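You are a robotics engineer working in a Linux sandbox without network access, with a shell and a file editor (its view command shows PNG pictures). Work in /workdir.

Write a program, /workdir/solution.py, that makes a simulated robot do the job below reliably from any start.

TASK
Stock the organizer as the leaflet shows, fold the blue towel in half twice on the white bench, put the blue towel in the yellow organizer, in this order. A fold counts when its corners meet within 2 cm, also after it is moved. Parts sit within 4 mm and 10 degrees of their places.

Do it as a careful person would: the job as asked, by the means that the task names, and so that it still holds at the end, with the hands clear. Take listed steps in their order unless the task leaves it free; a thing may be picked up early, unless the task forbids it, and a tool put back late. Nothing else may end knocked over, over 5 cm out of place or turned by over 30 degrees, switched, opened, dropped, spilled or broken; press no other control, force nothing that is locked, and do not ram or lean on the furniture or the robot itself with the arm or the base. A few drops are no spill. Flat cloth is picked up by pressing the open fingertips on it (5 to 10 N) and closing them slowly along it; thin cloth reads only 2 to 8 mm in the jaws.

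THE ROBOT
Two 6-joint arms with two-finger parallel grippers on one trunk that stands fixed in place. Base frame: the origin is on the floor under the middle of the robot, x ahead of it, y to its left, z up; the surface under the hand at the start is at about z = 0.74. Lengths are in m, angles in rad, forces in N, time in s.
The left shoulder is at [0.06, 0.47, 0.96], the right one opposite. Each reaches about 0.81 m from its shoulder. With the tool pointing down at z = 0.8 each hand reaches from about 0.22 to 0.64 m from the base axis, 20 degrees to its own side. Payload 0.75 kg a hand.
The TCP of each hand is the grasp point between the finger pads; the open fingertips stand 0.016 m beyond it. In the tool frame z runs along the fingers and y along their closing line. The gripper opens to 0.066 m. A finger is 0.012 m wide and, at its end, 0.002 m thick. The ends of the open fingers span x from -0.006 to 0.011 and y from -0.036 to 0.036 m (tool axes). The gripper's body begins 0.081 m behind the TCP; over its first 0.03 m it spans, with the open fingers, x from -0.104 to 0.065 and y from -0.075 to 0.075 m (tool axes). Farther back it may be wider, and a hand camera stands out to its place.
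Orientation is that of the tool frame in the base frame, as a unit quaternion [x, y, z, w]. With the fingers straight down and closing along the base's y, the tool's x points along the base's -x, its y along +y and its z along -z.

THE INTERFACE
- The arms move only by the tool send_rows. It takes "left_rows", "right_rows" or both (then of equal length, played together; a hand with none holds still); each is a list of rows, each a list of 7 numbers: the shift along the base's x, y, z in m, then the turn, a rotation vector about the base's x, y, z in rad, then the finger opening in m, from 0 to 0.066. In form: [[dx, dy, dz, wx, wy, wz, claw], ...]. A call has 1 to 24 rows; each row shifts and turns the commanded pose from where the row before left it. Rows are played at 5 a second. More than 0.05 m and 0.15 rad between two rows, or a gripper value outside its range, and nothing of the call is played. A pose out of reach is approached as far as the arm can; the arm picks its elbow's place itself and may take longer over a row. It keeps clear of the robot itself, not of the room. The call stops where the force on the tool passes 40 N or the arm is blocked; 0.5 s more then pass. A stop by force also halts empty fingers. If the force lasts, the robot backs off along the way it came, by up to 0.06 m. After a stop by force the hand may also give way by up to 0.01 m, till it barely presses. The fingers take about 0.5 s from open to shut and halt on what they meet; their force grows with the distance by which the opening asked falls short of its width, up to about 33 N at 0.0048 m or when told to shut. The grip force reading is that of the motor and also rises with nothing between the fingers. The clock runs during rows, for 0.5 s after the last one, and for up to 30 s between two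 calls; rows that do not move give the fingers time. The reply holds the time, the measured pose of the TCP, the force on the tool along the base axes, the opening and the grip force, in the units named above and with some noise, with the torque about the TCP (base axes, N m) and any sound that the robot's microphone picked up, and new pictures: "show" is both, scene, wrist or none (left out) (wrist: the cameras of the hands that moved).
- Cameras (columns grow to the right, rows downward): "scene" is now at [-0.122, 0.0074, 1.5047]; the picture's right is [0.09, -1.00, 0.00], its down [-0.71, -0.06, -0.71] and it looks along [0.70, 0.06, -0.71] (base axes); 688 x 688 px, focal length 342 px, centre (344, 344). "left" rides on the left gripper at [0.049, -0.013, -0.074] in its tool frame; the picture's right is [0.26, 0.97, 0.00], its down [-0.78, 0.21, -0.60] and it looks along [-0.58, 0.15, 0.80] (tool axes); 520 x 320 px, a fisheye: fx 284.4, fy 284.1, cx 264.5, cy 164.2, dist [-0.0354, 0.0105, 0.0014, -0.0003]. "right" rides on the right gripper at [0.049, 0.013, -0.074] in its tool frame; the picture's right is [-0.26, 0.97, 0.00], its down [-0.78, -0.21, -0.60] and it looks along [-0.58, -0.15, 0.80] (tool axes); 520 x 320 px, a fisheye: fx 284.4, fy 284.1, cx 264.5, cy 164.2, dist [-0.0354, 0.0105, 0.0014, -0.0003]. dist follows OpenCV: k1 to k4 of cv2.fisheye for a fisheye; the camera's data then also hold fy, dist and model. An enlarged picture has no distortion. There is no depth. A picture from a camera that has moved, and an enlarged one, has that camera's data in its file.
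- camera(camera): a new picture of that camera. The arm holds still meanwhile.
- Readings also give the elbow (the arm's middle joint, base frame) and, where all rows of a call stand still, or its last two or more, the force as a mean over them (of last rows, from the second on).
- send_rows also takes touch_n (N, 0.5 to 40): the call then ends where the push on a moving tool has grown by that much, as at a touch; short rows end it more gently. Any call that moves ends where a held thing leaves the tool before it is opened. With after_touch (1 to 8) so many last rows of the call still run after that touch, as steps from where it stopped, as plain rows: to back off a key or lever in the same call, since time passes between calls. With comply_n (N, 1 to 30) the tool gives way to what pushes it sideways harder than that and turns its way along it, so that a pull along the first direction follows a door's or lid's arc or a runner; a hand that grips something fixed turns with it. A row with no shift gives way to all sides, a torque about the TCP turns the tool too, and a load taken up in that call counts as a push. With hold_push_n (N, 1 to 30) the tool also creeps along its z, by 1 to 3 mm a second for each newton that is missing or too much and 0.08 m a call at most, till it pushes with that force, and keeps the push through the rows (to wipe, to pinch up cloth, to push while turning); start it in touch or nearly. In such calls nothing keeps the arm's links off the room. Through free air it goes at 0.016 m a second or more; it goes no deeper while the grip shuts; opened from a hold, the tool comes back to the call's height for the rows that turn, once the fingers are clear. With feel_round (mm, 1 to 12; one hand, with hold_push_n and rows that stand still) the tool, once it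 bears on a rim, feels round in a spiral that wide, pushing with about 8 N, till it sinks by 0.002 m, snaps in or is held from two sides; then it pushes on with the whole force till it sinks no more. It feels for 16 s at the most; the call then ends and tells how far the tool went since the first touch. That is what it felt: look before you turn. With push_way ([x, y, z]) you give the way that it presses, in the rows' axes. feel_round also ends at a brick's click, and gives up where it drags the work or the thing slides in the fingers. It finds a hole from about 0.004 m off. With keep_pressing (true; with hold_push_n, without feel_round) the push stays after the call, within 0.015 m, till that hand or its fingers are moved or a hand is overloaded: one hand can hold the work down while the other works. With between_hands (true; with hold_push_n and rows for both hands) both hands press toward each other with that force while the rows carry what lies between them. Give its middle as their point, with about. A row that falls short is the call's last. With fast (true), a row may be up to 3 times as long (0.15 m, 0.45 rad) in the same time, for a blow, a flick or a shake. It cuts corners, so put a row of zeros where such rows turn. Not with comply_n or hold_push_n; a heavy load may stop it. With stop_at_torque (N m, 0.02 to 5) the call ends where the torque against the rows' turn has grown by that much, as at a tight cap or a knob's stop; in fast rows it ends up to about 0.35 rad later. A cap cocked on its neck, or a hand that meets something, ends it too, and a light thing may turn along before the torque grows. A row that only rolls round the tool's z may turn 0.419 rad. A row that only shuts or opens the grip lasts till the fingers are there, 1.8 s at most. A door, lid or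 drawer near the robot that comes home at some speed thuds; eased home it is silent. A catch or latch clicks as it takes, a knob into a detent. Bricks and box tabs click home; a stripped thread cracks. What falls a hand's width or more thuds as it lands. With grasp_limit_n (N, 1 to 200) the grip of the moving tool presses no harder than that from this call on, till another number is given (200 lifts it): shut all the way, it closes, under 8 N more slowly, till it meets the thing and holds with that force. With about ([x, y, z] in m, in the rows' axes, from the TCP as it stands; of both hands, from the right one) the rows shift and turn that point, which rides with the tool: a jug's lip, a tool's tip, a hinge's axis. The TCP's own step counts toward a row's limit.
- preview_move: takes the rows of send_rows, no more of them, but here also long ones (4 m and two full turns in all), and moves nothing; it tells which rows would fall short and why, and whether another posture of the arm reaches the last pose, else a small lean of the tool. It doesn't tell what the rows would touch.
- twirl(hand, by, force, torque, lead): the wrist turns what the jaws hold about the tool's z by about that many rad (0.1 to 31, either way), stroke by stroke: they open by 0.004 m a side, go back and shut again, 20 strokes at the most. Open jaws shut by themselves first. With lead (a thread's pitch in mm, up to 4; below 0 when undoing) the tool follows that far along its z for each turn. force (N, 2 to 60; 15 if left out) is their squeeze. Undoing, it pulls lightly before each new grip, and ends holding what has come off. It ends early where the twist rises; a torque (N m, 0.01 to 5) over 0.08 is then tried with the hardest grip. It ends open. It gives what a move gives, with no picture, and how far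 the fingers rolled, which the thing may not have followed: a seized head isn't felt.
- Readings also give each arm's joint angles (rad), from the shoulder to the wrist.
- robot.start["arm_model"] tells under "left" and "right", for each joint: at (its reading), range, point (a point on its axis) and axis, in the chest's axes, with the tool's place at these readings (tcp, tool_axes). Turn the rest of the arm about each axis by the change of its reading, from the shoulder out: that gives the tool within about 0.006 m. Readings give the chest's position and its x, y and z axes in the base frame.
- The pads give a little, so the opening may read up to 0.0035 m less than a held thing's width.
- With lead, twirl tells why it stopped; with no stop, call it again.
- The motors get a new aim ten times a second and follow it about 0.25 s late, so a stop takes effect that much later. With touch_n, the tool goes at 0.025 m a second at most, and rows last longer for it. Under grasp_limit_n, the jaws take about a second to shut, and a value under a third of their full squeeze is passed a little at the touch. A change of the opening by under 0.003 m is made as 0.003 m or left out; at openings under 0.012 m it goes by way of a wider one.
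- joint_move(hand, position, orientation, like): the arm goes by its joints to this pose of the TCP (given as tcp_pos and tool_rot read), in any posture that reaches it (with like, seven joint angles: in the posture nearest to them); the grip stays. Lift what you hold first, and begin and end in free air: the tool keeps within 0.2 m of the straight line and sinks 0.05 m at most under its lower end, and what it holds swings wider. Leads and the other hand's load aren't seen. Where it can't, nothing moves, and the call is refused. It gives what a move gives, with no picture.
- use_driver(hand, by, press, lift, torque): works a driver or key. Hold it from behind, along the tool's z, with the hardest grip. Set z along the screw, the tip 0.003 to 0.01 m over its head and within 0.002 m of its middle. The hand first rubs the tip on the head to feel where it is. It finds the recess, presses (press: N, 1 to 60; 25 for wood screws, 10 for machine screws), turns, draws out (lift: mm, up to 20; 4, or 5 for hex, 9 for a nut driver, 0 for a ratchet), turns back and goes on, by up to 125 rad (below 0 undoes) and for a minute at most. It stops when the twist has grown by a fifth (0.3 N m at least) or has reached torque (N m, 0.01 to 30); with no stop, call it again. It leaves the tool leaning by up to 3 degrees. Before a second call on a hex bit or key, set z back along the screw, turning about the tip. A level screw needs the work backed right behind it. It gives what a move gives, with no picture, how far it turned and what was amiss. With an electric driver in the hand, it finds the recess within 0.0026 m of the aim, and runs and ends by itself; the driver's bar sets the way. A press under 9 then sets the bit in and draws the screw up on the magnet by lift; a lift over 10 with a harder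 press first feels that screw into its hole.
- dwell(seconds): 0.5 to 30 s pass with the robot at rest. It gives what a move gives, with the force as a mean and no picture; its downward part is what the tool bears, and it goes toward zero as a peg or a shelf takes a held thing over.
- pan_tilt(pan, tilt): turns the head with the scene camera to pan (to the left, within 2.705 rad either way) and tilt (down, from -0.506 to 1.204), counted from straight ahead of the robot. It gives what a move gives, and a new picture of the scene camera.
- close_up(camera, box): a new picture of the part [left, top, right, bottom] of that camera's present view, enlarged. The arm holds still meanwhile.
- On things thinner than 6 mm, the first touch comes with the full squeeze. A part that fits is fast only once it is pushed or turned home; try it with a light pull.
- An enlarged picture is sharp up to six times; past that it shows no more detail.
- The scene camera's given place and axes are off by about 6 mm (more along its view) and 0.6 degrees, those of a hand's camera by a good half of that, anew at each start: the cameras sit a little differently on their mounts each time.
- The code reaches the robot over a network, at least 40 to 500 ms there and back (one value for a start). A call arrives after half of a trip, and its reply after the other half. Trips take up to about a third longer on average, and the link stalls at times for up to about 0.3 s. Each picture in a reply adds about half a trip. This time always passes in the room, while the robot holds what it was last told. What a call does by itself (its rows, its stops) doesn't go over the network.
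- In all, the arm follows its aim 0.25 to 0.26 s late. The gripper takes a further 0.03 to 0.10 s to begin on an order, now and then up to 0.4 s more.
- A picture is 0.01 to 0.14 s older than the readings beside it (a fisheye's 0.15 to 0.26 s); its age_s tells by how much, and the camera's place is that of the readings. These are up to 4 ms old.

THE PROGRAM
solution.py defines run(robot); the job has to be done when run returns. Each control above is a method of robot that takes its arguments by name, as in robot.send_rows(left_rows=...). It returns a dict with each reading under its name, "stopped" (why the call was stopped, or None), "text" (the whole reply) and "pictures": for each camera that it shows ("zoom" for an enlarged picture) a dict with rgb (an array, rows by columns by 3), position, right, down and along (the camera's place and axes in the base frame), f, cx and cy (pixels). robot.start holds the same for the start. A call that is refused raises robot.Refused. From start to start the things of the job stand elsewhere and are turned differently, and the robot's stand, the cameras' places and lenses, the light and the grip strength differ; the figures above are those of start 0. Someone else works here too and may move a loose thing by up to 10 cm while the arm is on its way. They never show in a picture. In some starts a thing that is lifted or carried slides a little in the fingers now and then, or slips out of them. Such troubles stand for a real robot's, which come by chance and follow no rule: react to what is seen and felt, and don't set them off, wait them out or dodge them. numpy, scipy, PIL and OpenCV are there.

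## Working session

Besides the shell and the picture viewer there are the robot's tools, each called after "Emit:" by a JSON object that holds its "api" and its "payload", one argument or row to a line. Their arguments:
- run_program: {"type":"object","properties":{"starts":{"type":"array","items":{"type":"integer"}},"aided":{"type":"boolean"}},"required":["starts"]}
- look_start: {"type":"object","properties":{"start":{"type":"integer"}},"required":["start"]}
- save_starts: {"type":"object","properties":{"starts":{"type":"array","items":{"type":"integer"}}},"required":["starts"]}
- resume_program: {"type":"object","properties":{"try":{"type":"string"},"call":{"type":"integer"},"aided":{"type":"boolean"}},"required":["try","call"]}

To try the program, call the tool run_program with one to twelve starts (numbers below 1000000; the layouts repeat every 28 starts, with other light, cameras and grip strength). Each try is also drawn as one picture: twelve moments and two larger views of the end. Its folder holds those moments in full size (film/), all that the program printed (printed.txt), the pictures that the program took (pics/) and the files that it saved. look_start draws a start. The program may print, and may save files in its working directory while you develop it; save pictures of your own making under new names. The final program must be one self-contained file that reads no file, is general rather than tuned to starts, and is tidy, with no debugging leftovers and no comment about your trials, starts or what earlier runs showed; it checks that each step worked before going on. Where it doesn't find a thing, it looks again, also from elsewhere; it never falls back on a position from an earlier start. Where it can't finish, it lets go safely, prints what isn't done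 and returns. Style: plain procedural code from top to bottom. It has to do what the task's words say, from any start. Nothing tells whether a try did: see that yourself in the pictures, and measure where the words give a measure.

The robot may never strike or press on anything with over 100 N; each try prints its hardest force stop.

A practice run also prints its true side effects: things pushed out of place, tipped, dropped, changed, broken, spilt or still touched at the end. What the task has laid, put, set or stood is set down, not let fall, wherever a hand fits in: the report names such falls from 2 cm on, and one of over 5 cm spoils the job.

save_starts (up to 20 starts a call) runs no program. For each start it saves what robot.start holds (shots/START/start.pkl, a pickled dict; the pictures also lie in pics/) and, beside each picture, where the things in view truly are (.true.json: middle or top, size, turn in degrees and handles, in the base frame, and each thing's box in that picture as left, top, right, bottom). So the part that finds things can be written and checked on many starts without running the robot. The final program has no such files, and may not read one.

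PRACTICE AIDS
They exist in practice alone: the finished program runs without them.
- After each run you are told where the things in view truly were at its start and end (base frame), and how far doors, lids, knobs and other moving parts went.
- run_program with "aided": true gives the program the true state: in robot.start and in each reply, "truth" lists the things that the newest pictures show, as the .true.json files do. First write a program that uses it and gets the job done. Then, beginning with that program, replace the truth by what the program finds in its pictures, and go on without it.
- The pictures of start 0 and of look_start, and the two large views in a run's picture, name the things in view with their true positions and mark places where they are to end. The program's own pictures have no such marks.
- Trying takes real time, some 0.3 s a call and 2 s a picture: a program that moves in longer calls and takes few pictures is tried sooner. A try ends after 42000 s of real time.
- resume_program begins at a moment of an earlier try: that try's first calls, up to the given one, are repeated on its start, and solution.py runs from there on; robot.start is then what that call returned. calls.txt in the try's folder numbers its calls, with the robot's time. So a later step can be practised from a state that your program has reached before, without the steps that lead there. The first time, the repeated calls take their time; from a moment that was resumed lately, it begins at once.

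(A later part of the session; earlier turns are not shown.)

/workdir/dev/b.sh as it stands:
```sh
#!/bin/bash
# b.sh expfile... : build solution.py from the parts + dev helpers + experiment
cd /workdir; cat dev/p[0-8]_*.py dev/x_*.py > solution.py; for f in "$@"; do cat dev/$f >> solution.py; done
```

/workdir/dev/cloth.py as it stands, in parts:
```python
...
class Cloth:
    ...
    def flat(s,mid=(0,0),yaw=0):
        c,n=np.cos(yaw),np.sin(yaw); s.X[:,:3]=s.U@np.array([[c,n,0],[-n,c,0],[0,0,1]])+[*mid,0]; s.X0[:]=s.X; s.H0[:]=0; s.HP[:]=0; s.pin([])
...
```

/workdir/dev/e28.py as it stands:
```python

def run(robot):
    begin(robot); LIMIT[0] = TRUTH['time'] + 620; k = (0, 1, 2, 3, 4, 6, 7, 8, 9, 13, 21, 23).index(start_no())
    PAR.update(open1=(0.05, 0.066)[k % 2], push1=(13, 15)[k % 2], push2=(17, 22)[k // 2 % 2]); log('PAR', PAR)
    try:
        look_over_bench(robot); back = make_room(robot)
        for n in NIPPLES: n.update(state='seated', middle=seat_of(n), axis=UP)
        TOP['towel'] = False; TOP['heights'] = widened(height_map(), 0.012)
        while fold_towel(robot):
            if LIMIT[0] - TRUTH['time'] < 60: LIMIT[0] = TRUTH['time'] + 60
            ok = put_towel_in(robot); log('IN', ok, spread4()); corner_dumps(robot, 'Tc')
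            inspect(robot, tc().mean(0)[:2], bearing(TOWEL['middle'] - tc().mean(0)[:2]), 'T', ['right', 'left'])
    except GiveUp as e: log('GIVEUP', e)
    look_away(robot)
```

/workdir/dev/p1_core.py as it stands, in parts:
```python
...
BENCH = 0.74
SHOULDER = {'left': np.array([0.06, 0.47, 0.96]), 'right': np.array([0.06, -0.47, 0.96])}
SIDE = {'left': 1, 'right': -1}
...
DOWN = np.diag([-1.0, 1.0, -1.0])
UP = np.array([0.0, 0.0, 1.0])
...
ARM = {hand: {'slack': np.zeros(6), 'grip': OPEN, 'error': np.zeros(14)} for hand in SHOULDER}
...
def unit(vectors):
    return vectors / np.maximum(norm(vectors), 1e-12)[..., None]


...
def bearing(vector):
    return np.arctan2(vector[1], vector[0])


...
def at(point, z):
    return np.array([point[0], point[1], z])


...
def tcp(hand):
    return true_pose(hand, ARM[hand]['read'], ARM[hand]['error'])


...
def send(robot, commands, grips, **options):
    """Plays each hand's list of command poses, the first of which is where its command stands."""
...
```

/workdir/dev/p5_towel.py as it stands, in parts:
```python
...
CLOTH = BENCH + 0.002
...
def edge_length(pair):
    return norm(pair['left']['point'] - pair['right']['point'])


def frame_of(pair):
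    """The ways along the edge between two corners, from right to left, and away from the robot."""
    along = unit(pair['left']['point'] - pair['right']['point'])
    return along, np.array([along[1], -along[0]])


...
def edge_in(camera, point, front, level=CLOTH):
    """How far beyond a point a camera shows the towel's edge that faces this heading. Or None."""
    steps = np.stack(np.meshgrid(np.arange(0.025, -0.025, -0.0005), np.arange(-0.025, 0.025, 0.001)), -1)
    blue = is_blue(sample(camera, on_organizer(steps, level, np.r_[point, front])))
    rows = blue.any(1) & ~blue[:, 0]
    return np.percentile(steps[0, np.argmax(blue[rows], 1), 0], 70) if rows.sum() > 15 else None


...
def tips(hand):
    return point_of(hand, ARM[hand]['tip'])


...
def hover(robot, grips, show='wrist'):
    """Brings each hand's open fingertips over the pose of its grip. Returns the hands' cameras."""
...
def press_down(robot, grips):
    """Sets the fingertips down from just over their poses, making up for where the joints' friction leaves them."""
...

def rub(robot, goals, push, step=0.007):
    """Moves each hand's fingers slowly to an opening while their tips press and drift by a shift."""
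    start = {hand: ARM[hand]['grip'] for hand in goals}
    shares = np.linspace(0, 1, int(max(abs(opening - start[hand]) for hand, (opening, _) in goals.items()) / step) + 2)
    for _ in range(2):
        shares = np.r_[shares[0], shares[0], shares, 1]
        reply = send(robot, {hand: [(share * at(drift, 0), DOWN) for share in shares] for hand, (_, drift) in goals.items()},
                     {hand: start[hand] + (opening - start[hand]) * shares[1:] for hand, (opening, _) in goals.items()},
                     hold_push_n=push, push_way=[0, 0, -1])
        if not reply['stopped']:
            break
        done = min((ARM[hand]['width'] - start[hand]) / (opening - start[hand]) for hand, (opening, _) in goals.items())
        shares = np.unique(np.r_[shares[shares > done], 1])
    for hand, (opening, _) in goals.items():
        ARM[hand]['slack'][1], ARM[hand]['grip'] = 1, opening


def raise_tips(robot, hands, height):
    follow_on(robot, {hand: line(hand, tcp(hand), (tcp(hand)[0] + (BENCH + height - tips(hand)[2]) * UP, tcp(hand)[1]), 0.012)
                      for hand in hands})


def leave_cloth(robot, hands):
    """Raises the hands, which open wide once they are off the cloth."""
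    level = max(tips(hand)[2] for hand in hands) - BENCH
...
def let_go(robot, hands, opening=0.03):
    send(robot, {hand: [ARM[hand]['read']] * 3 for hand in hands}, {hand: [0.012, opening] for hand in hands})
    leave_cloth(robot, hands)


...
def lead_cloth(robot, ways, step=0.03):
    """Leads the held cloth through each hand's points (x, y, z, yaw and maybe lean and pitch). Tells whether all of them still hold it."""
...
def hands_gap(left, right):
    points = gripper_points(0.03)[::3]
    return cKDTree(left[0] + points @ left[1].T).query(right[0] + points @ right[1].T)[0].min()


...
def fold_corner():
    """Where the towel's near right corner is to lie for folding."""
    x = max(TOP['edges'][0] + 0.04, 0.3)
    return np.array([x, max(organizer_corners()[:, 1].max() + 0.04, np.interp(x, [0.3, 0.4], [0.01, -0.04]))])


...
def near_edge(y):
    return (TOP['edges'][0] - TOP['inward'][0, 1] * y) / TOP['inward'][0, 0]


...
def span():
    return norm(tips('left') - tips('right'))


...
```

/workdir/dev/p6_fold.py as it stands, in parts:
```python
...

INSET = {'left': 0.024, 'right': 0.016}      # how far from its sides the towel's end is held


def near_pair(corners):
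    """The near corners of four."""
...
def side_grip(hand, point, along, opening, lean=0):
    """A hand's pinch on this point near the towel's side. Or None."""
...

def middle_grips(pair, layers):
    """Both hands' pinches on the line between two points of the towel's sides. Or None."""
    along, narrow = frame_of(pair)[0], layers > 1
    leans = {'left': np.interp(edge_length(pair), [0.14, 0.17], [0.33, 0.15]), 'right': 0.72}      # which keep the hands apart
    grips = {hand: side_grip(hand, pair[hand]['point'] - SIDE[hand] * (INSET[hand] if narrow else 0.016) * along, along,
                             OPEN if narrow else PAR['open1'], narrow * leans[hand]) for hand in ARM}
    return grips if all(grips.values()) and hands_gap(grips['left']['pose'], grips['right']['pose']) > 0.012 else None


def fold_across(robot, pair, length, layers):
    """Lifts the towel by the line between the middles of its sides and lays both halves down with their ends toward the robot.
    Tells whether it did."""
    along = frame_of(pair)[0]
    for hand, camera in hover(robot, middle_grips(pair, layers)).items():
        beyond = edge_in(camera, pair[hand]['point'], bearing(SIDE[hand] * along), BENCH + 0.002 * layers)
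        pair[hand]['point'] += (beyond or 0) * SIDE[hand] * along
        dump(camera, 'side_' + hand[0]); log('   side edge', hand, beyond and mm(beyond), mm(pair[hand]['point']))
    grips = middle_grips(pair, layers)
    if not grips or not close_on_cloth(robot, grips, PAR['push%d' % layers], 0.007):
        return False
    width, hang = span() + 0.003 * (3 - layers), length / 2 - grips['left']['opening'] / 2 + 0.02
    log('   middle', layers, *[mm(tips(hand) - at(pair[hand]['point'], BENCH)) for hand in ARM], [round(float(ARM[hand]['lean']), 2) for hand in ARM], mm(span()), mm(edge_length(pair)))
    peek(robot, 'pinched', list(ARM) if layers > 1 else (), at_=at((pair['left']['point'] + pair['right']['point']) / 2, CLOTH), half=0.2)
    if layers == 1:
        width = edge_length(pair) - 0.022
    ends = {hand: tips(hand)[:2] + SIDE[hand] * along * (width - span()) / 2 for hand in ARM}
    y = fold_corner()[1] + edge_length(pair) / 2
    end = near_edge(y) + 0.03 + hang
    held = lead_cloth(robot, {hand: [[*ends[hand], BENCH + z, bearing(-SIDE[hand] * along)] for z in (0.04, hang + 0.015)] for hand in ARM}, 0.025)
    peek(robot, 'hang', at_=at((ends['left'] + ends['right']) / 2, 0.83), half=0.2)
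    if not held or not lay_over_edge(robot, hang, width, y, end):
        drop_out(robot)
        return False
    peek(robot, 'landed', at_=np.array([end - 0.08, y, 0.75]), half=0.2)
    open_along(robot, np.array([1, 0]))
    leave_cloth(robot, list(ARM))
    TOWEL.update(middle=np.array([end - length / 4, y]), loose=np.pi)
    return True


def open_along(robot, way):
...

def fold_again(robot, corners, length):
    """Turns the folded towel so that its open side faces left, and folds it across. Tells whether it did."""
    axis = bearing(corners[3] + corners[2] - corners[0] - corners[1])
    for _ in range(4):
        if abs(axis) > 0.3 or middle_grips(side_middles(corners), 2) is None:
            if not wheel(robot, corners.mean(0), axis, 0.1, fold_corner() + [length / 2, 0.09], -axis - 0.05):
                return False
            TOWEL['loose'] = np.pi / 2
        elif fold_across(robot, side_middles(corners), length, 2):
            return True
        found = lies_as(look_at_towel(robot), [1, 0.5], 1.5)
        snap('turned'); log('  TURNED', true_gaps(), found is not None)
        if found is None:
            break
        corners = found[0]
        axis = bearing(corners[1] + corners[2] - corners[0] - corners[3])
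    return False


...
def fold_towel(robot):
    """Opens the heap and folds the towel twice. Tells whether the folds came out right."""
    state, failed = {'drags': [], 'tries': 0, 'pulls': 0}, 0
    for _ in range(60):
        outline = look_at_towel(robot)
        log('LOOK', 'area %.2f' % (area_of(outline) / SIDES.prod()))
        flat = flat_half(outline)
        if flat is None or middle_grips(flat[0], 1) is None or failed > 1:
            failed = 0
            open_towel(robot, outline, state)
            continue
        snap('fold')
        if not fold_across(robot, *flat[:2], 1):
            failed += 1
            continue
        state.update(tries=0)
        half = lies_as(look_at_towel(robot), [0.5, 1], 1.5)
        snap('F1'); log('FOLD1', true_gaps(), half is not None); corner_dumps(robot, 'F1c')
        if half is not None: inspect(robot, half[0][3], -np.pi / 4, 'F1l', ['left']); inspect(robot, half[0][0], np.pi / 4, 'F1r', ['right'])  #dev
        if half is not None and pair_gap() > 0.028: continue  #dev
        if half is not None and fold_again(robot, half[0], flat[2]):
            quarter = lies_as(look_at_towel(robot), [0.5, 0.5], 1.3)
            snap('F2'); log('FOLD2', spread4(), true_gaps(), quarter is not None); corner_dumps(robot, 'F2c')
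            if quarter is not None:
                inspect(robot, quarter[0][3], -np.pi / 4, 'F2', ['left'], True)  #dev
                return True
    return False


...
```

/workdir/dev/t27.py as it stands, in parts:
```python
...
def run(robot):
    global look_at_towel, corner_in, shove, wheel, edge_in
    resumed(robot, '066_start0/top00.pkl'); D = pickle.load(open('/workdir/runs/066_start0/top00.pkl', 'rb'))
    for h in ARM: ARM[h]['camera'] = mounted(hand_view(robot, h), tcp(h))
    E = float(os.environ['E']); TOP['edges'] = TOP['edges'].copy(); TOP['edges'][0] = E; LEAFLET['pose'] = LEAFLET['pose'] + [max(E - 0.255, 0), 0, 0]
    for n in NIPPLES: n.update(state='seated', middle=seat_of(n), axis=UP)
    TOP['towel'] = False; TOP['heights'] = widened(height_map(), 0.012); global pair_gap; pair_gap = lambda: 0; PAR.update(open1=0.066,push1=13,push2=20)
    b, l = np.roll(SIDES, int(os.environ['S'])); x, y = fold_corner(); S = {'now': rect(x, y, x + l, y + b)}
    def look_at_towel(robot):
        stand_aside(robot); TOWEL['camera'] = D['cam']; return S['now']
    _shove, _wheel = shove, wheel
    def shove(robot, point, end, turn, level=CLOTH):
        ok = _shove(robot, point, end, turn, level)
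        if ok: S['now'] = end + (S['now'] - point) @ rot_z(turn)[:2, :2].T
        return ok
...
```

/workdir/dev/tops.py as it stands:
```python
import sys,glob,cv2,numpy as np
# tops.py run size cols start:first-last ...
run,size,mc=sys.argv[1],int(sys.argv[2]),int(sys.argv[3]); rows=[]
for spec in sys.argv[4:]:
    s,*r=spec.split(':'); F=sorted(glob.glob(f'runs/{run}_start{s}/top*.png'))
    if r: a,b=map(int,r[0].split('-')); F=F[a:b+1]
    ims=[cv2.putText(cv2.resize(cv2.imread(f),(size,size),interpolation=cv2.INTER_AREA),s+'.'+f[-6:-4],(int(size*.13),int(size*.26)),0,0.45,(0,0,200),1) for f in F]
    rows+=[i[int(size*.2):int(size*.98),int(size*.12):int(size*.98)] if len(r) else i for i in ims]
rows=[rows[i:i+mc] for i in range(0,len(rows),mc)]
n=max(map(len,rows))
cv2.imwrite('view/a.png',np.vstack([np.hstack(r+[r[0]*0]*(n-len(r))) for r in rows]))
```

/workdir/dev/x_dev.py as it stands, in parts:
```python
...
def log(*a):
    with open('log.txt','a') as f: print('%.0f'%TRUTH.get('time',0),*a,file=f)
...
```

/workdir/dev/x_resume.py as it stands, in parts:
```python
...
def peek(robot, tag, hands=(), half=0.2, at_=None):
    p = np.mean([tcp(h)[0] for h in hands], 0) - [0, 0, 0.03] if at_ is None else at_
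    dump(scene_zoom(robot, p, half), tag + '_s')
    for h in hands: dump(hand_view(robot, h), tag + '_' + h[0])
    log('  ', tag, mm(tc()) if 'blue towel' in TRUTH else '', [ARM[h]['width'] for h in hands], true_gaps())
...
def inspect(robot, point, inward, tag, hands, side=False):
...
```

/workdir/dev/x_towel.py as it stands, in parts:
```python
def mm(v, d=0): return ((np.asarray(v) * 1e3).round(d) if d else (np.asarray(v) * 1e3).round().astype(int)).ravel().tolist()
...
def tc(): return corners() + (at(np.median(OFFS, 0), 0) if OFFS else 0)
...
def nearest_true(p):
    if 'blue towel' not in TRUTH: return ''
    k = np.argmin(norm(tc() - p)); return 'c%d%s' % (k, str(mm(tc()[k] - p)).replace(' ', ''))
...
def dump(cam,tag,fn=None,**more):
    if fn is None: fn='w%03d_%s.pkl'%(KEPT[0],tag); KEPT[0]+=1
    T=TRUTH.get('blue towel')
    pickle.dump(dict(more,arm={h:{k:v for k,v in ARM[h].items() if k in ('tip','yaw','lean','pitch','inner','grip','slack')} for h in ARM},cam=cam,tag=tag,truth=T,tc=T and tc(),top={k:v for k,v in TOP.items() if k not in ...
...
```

View /workdir/view/a.png

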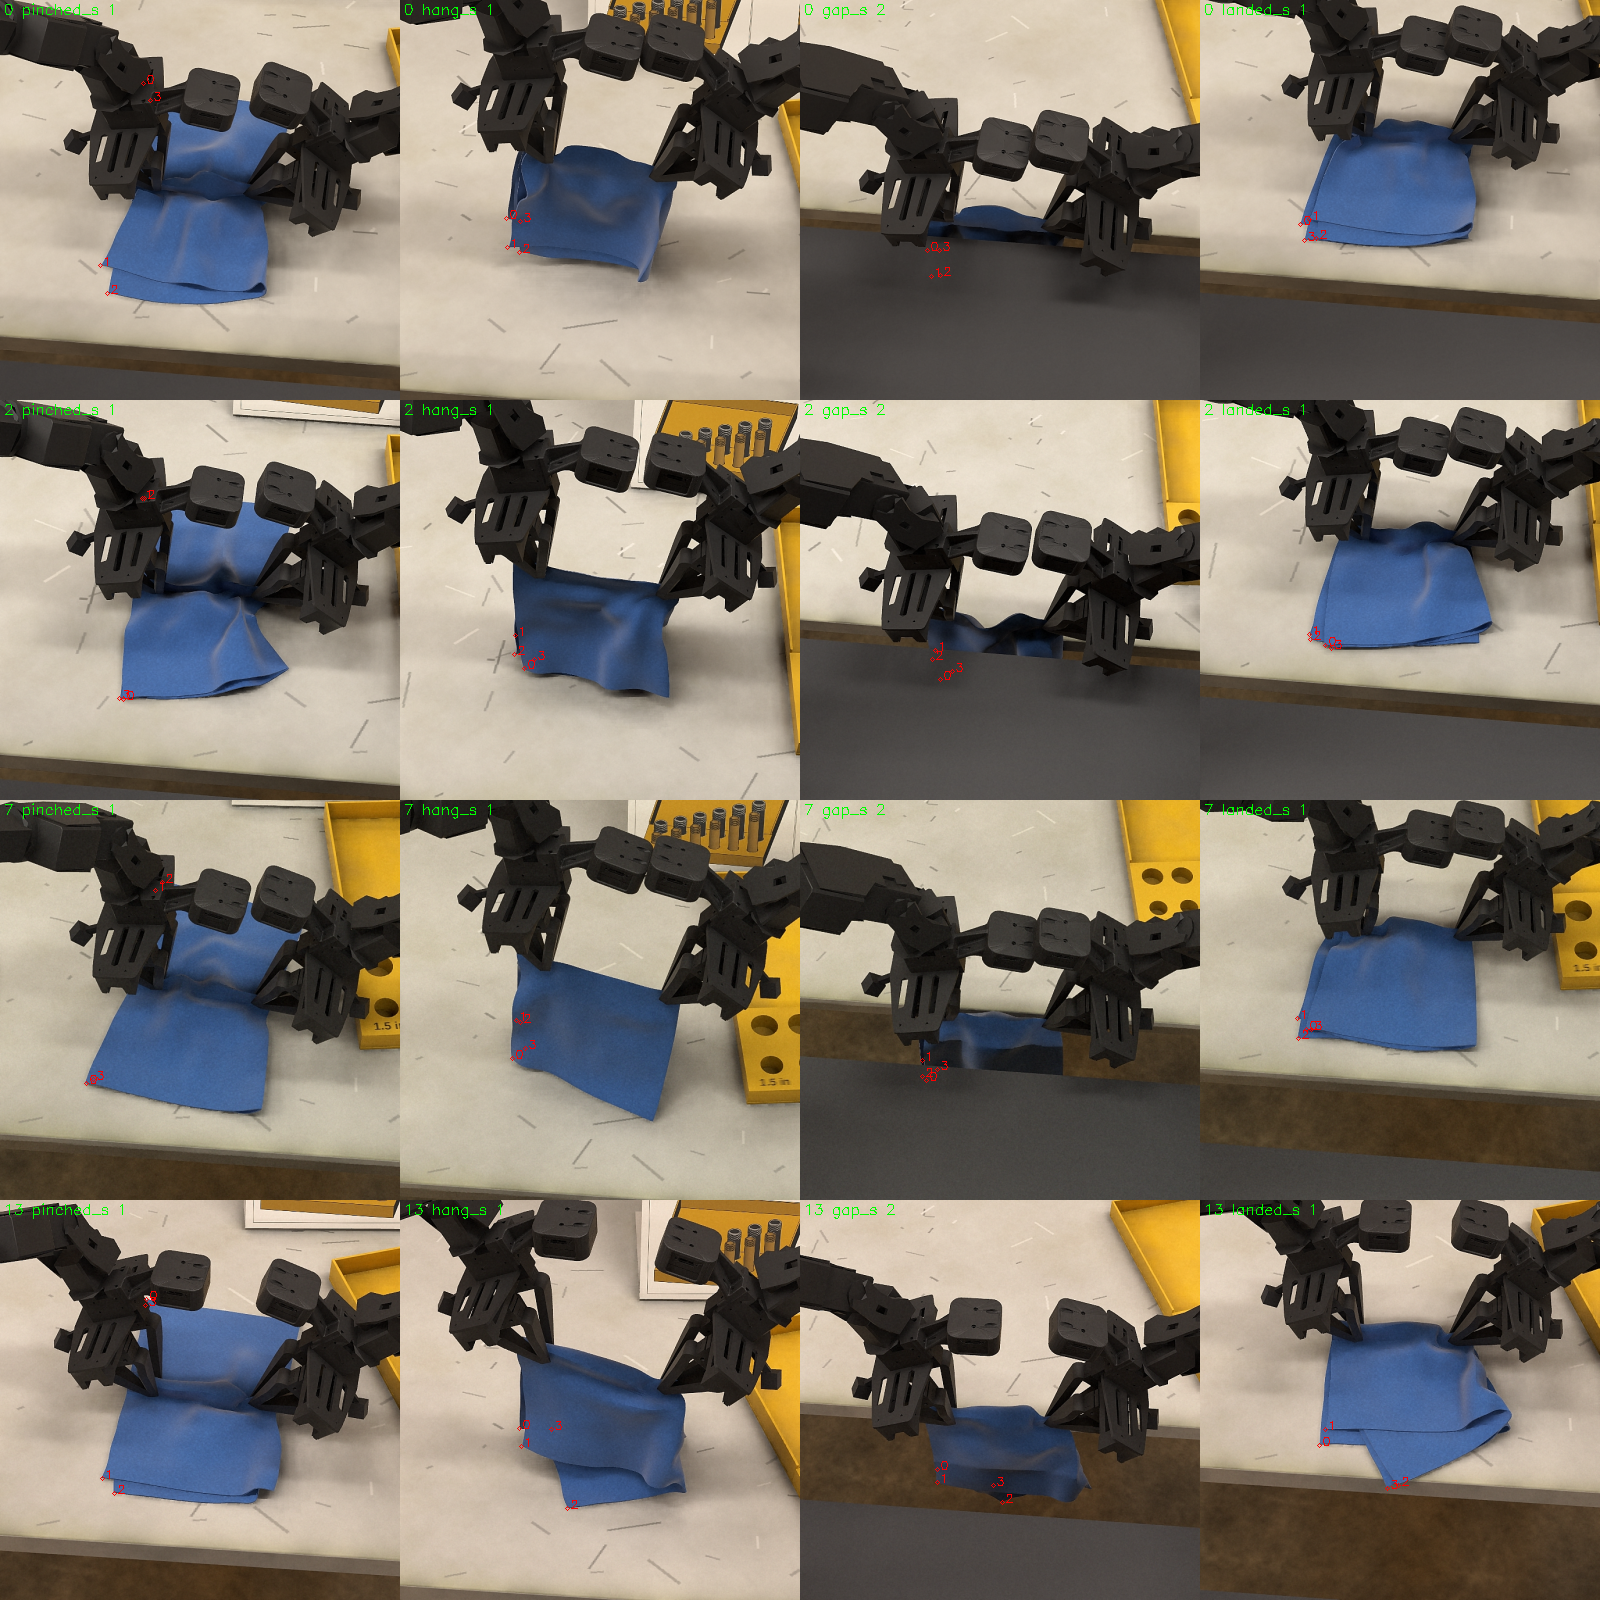

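```bash
cd /workdir; grep -hE "middle 1" runs/084_start{0,2,4,7,9,21,1,3,8}/log.txt | cut -c1-120; grep -n "def send" -A62 dev/p1_core.py; awk '/TURNED/{print}' runs/084_start*/log.txt | cut -c1-100
```

```text
157    middle 1 [4, -17, 1] [6, 21, 2] [0.0, 0.4] [251] [290]
612    middle 1 [9, -20, 3] [9, 29, 2] [0.0, 0.6] [276] [325]
139    middle 1 [5, -21, 4] [10, 28, 3] [0.0, 0.32] [244] [293]
362    middle 1 [3, -18, 3] [4, 20, 3] [0.0, 0.24] [294] [332]
283    middle 1 [-1, -17, 5] [4, 22, 3] [0.0, 0.48] [292] [331]
235    middle 1 [2, -18, 5] [0, 22, 2] [0.0, 0.52] [257] [297]
624    middle 1 [8, -20, 5] [11, 30, 3] [0.0, 0.5] [246] [295]
146    middle 1 [8, -22, 3] [2, 21, 2] [0.0, 0.72] [283] [326]
362    middle 1 [4, -17, 3] [-1, 17, 3] [0.0, 0.84] [297] [332]
164    middle 1 [5, -18, 2] [6, 24, 1] [0.0, 0.42] [249] [291]
290    middle 1 [1, -17, 2] [2, 23, 1] [0.0, 0.64] [254] [293]
450    middle 1 [4, -22, 3] [1, 23, 1] [0.0, 0.48] [250] [295]
626    middle 1 [13, -23, 2] [10, 29, 1] [0.0, 0.7] [236] [288]
370    middle 1 [1, -16, 6] [1, 17, 2] [0.0, 0.34] [263] [297]
512    middle 1 [15, -24, 3] [12, 33, 3] [0.0, 0.64] [238] [295]
150    middle 1 [5, -21, 1] [7, 22, 1] [0.0, 0.4] [246] [290]
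256:def send(robot, commands, grips, **options):
257-    """Plays each hand's list of command poses, the first of which is where its command stands."""
258-    rows = {hand: [] for hand in commands}
259-    for k in range(1, len(next(iter(commands.values())))):
260-        steps = {hand: np.r_[poses[k][0] - poses[k - 1][0], turn_between(poses[k - 1][1], poses[k][1])]
261-                 for hand, poses in commands.items()}
262-        parts = int(max(max(norm(s[:3]) / 0.049, norm(s[3:]) / 0.147) for s in steps.values()) / (3 if 'fast' in options else 1)) + 1
263-        if 'fast' in options and parts > 1: log('      SPLIT row', parts, [mm(s) for s in steps.values()])  #dev
264-        for hand, step in steps.items():
265-            rows[hand] += [[*map(float, step / parts), float(grips[hand][k - 1])]] * parts
266-    count = len(next(iter(rows.values())))
267-    for first in range(0, count, 24):
268-        asked = {hand + '_rows': rows[hand][first:first + 24] for hand in rows}
269-        asked.update({name: value for name, value in options.items() if name != 'show' or first + 24 >= count})
270-        reply = note(robot.send_rows(**asked))
271-        for hand in rows:
272-            ARM[hand]['grip'] = asked[hand + '_rows'][-1][6]
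273-        if reply['stopped']:
274-            break
275-    return reply
276-
277-
278-def follow(robot, paths, grip=None, **options):
279-    """Moves each hand through its true poses, with the command leading the joints by their friction."""
280-    count = max(map(len, paths.values()))
281-    commands, grips = {}, {}
282-    for hand, path in paths.items():
283-        arm = ARM[hand]
284-        q = inverse(hand, *arm['read'])
285-        commands[hand] = [forward(hand, q + lead(q, arm['slack']))]
286-        for pose in path + path[-1:] * (count - len(path)):
287-            before, q = q, read_joints(hand, pose)
288-            arm['slack'] = np.clip(arm['slack'] + (q - before) / 0.0015, -1, 1)
289-            commands[hand].append(forward(hand, q + lead(q, arm['slack'])))
290-        grips[hand] = np.broadcast_to(arm['grip'] if grip is None else grip, count)
291-    return send(robot, commands, grips, **options)
292-
293-
294-def move(robot, hand, position, axes, step=0.035, **options):
295-    return follow(robot, {hand: line(hand, tcp(hand), (np.array(position, float), axes), step)}, **options)
296-
297-
298-def move_through(robot, hand, poses, step=0.035, **options):
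299-    path = [tcp(hand)]
300-    for pose in poses:
301-        path += line(hand, path[-1], pose, step)
302-    return follow(robot, {hand: path[1:]}, **options)
303-
304-
305-def settle(robot, hand, position, axes, within=0.0015, tries=3):
306-    """Corrects what is left of a move."""
307-    for _ in range(tries):
308-        if norm(tcp(hand)[0] - position) < within:
309-            break
310-        move(robot, hand, position, axes)
311-
312-
313-def hold_still(robot, hand, grips, **options):
314-    """Rows that move only the fingers."""
315-    still = [ARM[hand]['read']] * (len(grips) + 1)
316-    return send(robot, {hand: still}, {hand: grips}, **options)
317-
318-
208   TURNED 2-1[-2,-7,0] 0-3[17,10,9] True
277   TURNED 1-0[-12,1,6] 2-0[-25,12,2] 3-0[-12,14,0] 1-2[13,-11,4] 1-3[0,-13,6] 2-3[-13,-2,2] (arra
236   TURNED 2-1[-20,-20,0] 0-3[12,-3,3] True
187   TURNED 1-2[-2,5,1] 0-3[-2,-1,1] True
409   TURNED 1-0[3,3,2] 2-3[2,4,1] True
411   TURNED 0-1[2,5,3] 3-2[-2,0,2] True
333   TURNED 1-0[5,7,1] 2-3[4,3,4] True
313   TURNED 1-0[1,-2,6] 2-3[10,21,5] True
333   TURNED 1-0[2,-1,6] 2-3[7,22,3] True
352   TURNED 1-0[2,-1,6] 2-3[6,23,3] True
371   TURNED 1-0[3,-2,6] 2-3[7,24,3] True
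281   TURNED 1-2[-7,4,2] 0-3[-6,6,1] True
346   TURNED 0-1[-18,18,3] 2-1[-10,22,0] 3-1[-20,13,2] 0-2[-8,-4,3] 3-2[-10,-9,2] 0-3[2,5,1] (array(
198   TURNED 0-1[1,2,4] 3-2[-3,0,3] True
```

```bash
cd /workdir; awk '/FOLD1/{f=1} f{print} /shake/{if(f)exit}' runs/084_start6/log.txt | grep -vE "down|TOP" | cut -c1-200 | head -24; python3 dev/tops.py 084 330 6 0:0-8 2:0-9 9:0-6 13:0-6
```

```text
282 FOLD1 1-0[-2,1,6] 2-3[-18,6,4] True
292    wheel (np.float64(0.04460819126683706), np.float64(-0.01231461330085093), np.float64(0.7730835500965973)) 1.5584817134940456 -1.6084817134940457
304    wheeled ([3, -5, 3], array([ 0.7, -1.2, 12.8])) ([16, -2, 1], array([ -6.2, -15.8,  13.5]))
313    fit [1, 0.5] ([143, 333, 141, 339], [1, 3, 2, 11], [8], [366, 45])
313   TURNED 1-0[1,-2,6] 2-3[10,21,5] True
313    wheel (np.float64(0.0440357187847338), np.float64(-0.039275717781588615), np.float64(1.531520609013308)) -0.039275717781588615 -0.010724282218411388
324    wheeled ([1, -5, 3], array([-20. ,   8.8,  13.4])) ([5, 8, 1], array([-10.3, -15.7,  16.6]))
333    fit [1, 0.5] ([144, 333, 142, 342], [1, 3, 2, 11], [7], [387, 37])
333   TURNED 1-0[2,-1,6] 2-3[7,22,3] True
333    wheel (np.float64(0.04402414803827799), np.float64(0.043654499227347696), np.float64(0.8290526626247959)) 0.043654499227347696 -0.0936544992273477
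343    wheeled ([4, 1, 3], array([-18.7,  11.1,  13.7])) ([9, 3, 1], array([ 8.6, 11.9,  2.1]))
352    fit [1, 0.5] ([146, 328, 146, 337], [1, 3, 4, 11], [6], [417, 9])
352   TURNED 1-0[2,-1,6] 2-3[6,23,3] True
352    wheel (np.float64(0.04479295697395202), np.float64(0.15922668813272864), np.float64(0.944624851530177)) 0.15922668813272864 -0.20922668813272866
363    wheeled ([9, 3, 3], array([ 5.1, -0.6,  8. ])) ([15, -1, 1], array([ 9.2,  8.4, 11.9]))
371    fit [1, 0.5] ([146, 329, 145, 336], [1, 3, 4, 11], [6], [409, 12])
371   TURNED 1-0[3,-2,6] 2-3[7,24,3] True
371 LOOK area 0.49
```

View /workdir/view/a.png

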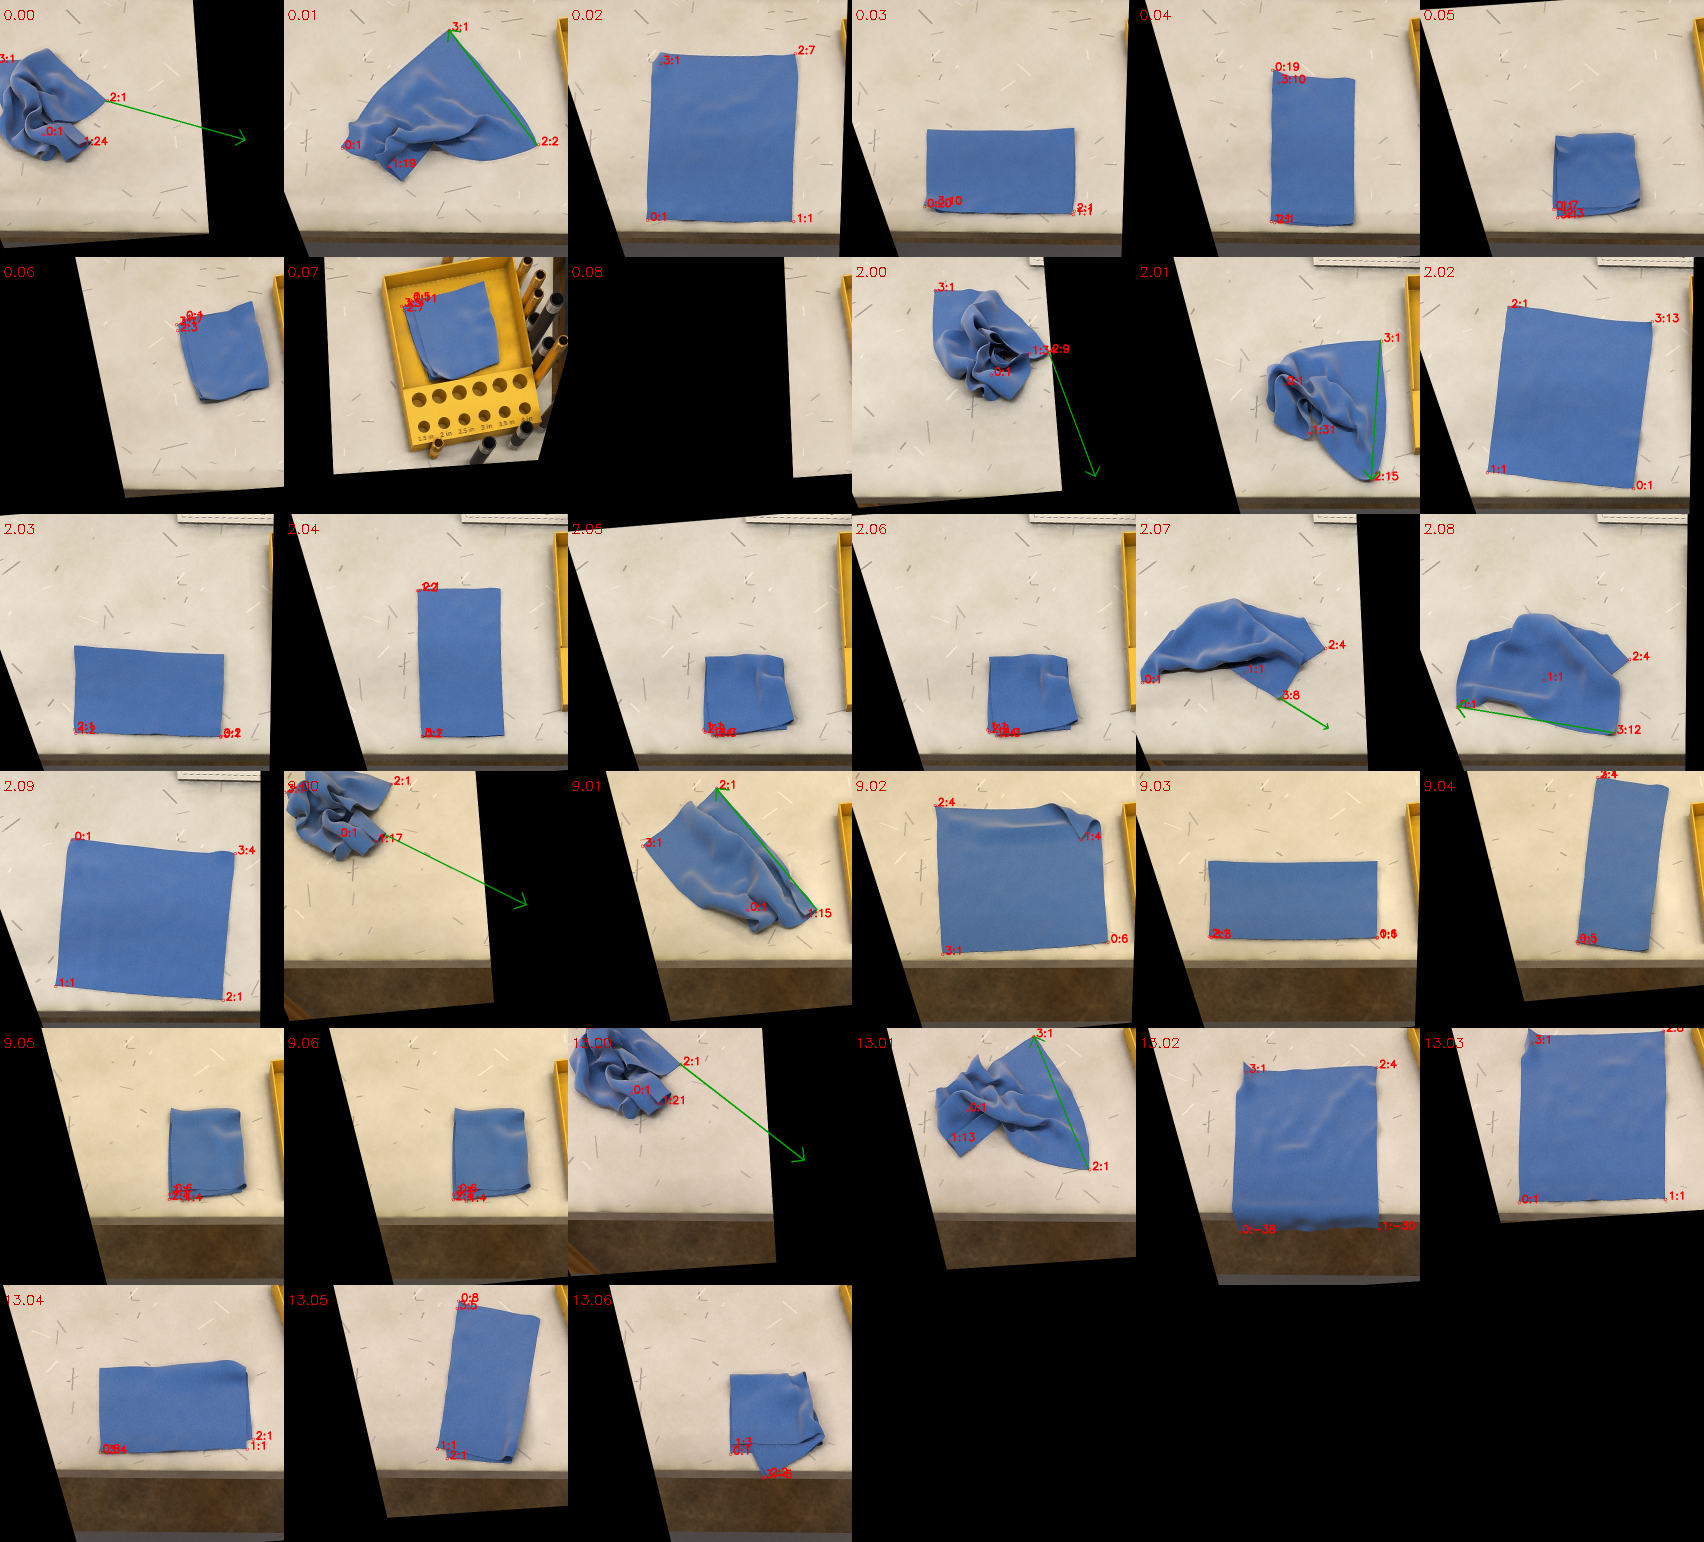

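```bash
cd /workdir; python3 - <<'E'
p='dev/p5_towel.py'; s=open(p).read()
a=s.index('def rub('); b=s.index('def raise_tips')
s=s[:a]+'''def rub(robot, goals, push, step=0.007):
    """Moves each hand's fingers slowly to an opening while their tips press and drift by a shift."""
    start = {hand: ARM[hand]['grip'] for hand in goals}
    shares = np.linspace(0, 1, int(max(abs(opening - start[hand]) for hand, (opening, _) in goals.items()) / step) + 2)
    # A firm push would make the soft arm slide away from its shoulder.
    back = {hand: 0.0006 * push * (push > 11) * at(unit((SHOULDER[hand] - tcp(hand)[0])[:2]), 0) for hand in goals}
    for _ in range(3):
        shares = np.r_[[shares[0]] * (2 + 2 * (push > 11)), shares, 1]
        reply = send(robot, {hand: [(share * at(drift, 0) + min(k / 3, 1) * back[hand], DOWN) for k, share in enumerate(shares)]
                             for hand, (_, drift) in goals.items()},
                     {hand: start[hand] + (opening - start[hand]) * shares[1:] for hand, (opening, _) in goals.items()},
                     hold_push_n=push, push_way=[0, 0, -1])
        if not reply['stopped']:
            break
        done = min((ARM[hand]['width'] - start[hand]) / (opening - start[hand]) for hand, (opening, _) in goals.items())
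        shares = np.unique(np.r_[shares[shares > done], 1])
    for hand, (opening, _) in goals.items():
        ARM[hand]['slack'][1], ARM[hand]['grip'] = 1, opening
    if push > 11 and not reply['stopped']:
        log('    rubbed', *[(mm(tips(hand)), ARM[hand]['width'], ARM[hand]['force']) for hand in goals])
        send(robot, {hand: [(0 * UP, DOWN), (-0.8 * back[hand], DOWN)] for hand in goals}, {hand: [ARM[hand]['grip']] for hand in goals})


'''+s[b:]
open(p,'w').write(s)

p='dev/p6_fold.py'; s=open(p).read()
a=s.index('def middle_grips'); b=s.index('    peek(robot, \'hang\'')
s=s[:a]+'''def middle_grips(pair, layers):
    """Both hands' pinches on the line between two points of the towel's sides. Or None."""
    along = frame_of(pair)[0]
    for leans in ([(0, 0)], [(0.15, 0.72), (0.25, 0.72), (0.35, 0.72), (0.5, 0.72), (0.65, 0.72)])[layers - 1]:
        grips = {hand: side_grip(hand, pair[hand]['point'] - SIDE[hand] * inset(hand, layers) * along, along, PAR['open%d' % layers], lean)
                 for hand, lean in zip(('left', 'right'), leans)}
        if all(grips.values()) and hands_gap(grips['left']['pose'], grips['right']['pose']) > 0.02:
            return grips
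    return None


def inset(hand, layers):
    """How far from its side the towel is pinched."""
    return 0.022 if (hand, layers) == ('left', 2) else 0.016


def gather(robot, grips, layers):
    """Pinches up a ridge with both hands. The left one, at the open side, rubs again till it has all layers. Tells whether they hold them."""
    press_down(robot, grips)
    rub(robot, {hand: (0, (0, 0)) for hand in ARM}, PAR['push%d' % layers])
    for push in (24, 28) * (layers - 1):
        if ARM['left']['width'] < 0.0042:
            peek(robot, 'thin', ['left']); log('    thin', ARM['left']['width'])
            rub(robot, {'left': (grips['left']['opening'] + 0.004, (0, 0))}, 14)
            rub(robot, {'left': (0, (0, 0))}, push)
    raise_tips(robot, ARM, 0.014)
    log('    closed', *[(hand, ARM[hand]['width'], nearest_true(tips(hand))) for hand in ARM])
    return all(map(holds_cloth, ARM))


def fold_across(robot, pair, length, layers):
    """Lifts the towel by the line between the middles of its sides and lays both halves down with their ends toward the robot.
    Tells whether it did."""
    along = frame_of(pair)[0]
    for hand, camera in hover(robot, middle_grips(pair, layers)).items():
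        beyond = edge_in(camera, pair[hand]['point'], bearing(SIDE[hand] * along), BENCH + 0.002 * layers)
        pair[hand]['point'] += (beyond or 0) * SIDE[hand] * along
        dump(camera, 'side_' + hand[0]); log('   side edge', hand, beyond and mm(beyond), mm(pair[hand]['point']))
    grips = middle_grips(pair, layers)
    if not grips:
        return False
    if not gather(robot, grips, layers):
        let_go(robot, list(ARM), 0.05)
        return False
    width, hang = edge_length(pair) - sum(inset(hand, layers) for hand in ARM) + 0.01 / layers, length / 2 - 0.005
    log('   middle', layers, *[mm(tips(hand) - at(pair[hand]['point'], BENCH)) for hand in ARM], [round(float(ARM[hand]['lean']), 2) for hand in ARM], mm(span()), mm(edge_length(pair)))
    peek(robot, 'pinched', list(ARM) if layers > 1 else (), at_=at((pair['left']['point'] + pair['right']['point']) / 2, CLOTH), half=0.2)
    ends = {hand: tips(hand)[:2] + SIDE[hand] * along * (width - span()) / 2 for hand in ARM}
    y = fold_corner()[1] + edge_length(pair) / 2
    end = near_edge(y) + 0.03 + hang
    held = lead_cloth(robot, {hand: [[*ends[hand], BENCH + z, bearing(-SIDE[hand] * along)] for z in (0.04, hang + 0.015)] for hand in ARM}, 0.025)
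    log('    span', mm(span()), mm(width), ARM['left']['width'])
'''+s[b:]
s=s.replace("INSET = {'left': 0.024, 'right': 0.016}      # how far from its sides the towel's end is held\n\n\n","")
s=s.replace("def fold_again(robot, corners, length):","def fold_again(robot, corners, length, breadth):")
s=s.replace("fold_corner() + [length / 2, 0.09], -axis - 0.05)","fold_corner() + [length / 2 - 0.03, breadth / 2 - 0.005], -axis - 0.03)")
s=s.replace("fold_again(robot, half[0], flat[2])","fold_again(robot, half[0], flat[2], flat[1] / 2)")
s=s.replace('''            if quarter is not None:
                inspect(robot, quarter[0][3], -np.pi / 4, 'F2', ['left'], True)  #dev
                return True''','''            if np.ptp(tc(), axis=0).max() < 0.06: inspect(robot, tc().mean(0)[:2], -np.pi / 4, 'F2', ['left'], True)  #dev
            if quarter is not None:
                return True''')
s=s.replace("        if half is not None: inspect(robot, half[0][3], -np.pi / 4, 'F1l', ['left']); inspect(robot, half[0][0], np.pi / 4, 'F1r', ['right'])  #dev\n","")
open(p,'w').write(s)
s=open('dev/e28.py').read()
s=s.replace("PAR.update(open1=(0.05, 0.066)[k % 2], push1=(13, 15)[k % 2], push2=(17, 22)[k // 2 % 2])","PAR.update(open1=0.05, push1=13, open2=(0.05, 0.058)[k % 2], push2=(17, 23)[k // 2 % 2])")
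open('dev/e28.py','w').write(s)
s=open('dev/t27.py').read()
s=s.replace("open1=0.066,","open1=0.05,open2=0.058,"); open('dev/t27.py','w').write(s)
E
dev/b.sh t27.py; for E in 0.245 0.345; do for S in 0 1; do E=$E S=$S python3 dev/mock.py 0; grep -E "REACH|PATHGAP|FOLDED|WHEEL|middle" /tmp/mock/999_start0/log.txt | cut -c1-130; done; done; dev/b.sh e28.py
```

```text
mock ok: calls 165 sim s 276 pics 45
114    middle 1 [7, -21, 30] [5, 21, 34] [0.0, 0.58] [258] [301]
147 WHEEL True
187    middle 2 [-12, -15, 30] [2, 23, 33] [0.16, 0.72] [133] [170]
206 FOLDED True
mock ok: calls 160 sim s 270 pics 45
109    middle 1 [7, -21, 28] [5, 22, 34] [0.0, 0.48] [294] [337]
141 WHEEL True
145       PATHGAP [20] [438, 126, 795] [435, 16, 795]
150       PATHGAP [19] [438, 128, 770] [435, 14, 770]
152       PATHGAP [20] [435, 129, 753] [435, 17, 753]
178       PATHGAP [22] [421, 139, 771] [436, 19, 771]
179    middle 2 [-12, -15, 32] [3, 23, 33] [0.16, 0.72] [115] [153]
181       PATHGAP [21] [427, 137, 934] [437, 19, 934]
183       PATHGAP [21] [209, 141, 924] [210, 22, 924]
186       PATHGAP [9] [214, 141, 859] [215, 23, 859]
188       PATHGAP [12] [437, 141, 767] [437, 22, 767]
192       PATHGAP [21] [452, 138, 826] [449, 21, 826]
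199 FOLDED True
mock ok: calls 163 sim s 277 pics 45
111    middle 1 [7, -23, 36] [4, 23, 35] [0.0, 0.64] [256] [301]
144 WHEEL True
186    middle 2 [-4, -22, 37] [3, 22, 34] [0.16, 0.64] [126] [170]
206 FOLDED True
mock ok: calls 163 sim s 277 pics 45
109    middle 1 [7, -22, 34] [4, 23, 35] [0.0, 0.64] [292] [337]
142 WHEEL True
184    middle 2 [-4, -21, 35] [3, 22, 34] [0.36, 0.64] [109] [152]
205 FOLDED True
```

```bash
cd /workdir; sed -i 's/+ 620;/+ 560;/' dev/e28.py; dev/b.sh e28.py
```

```text
(no output)
```

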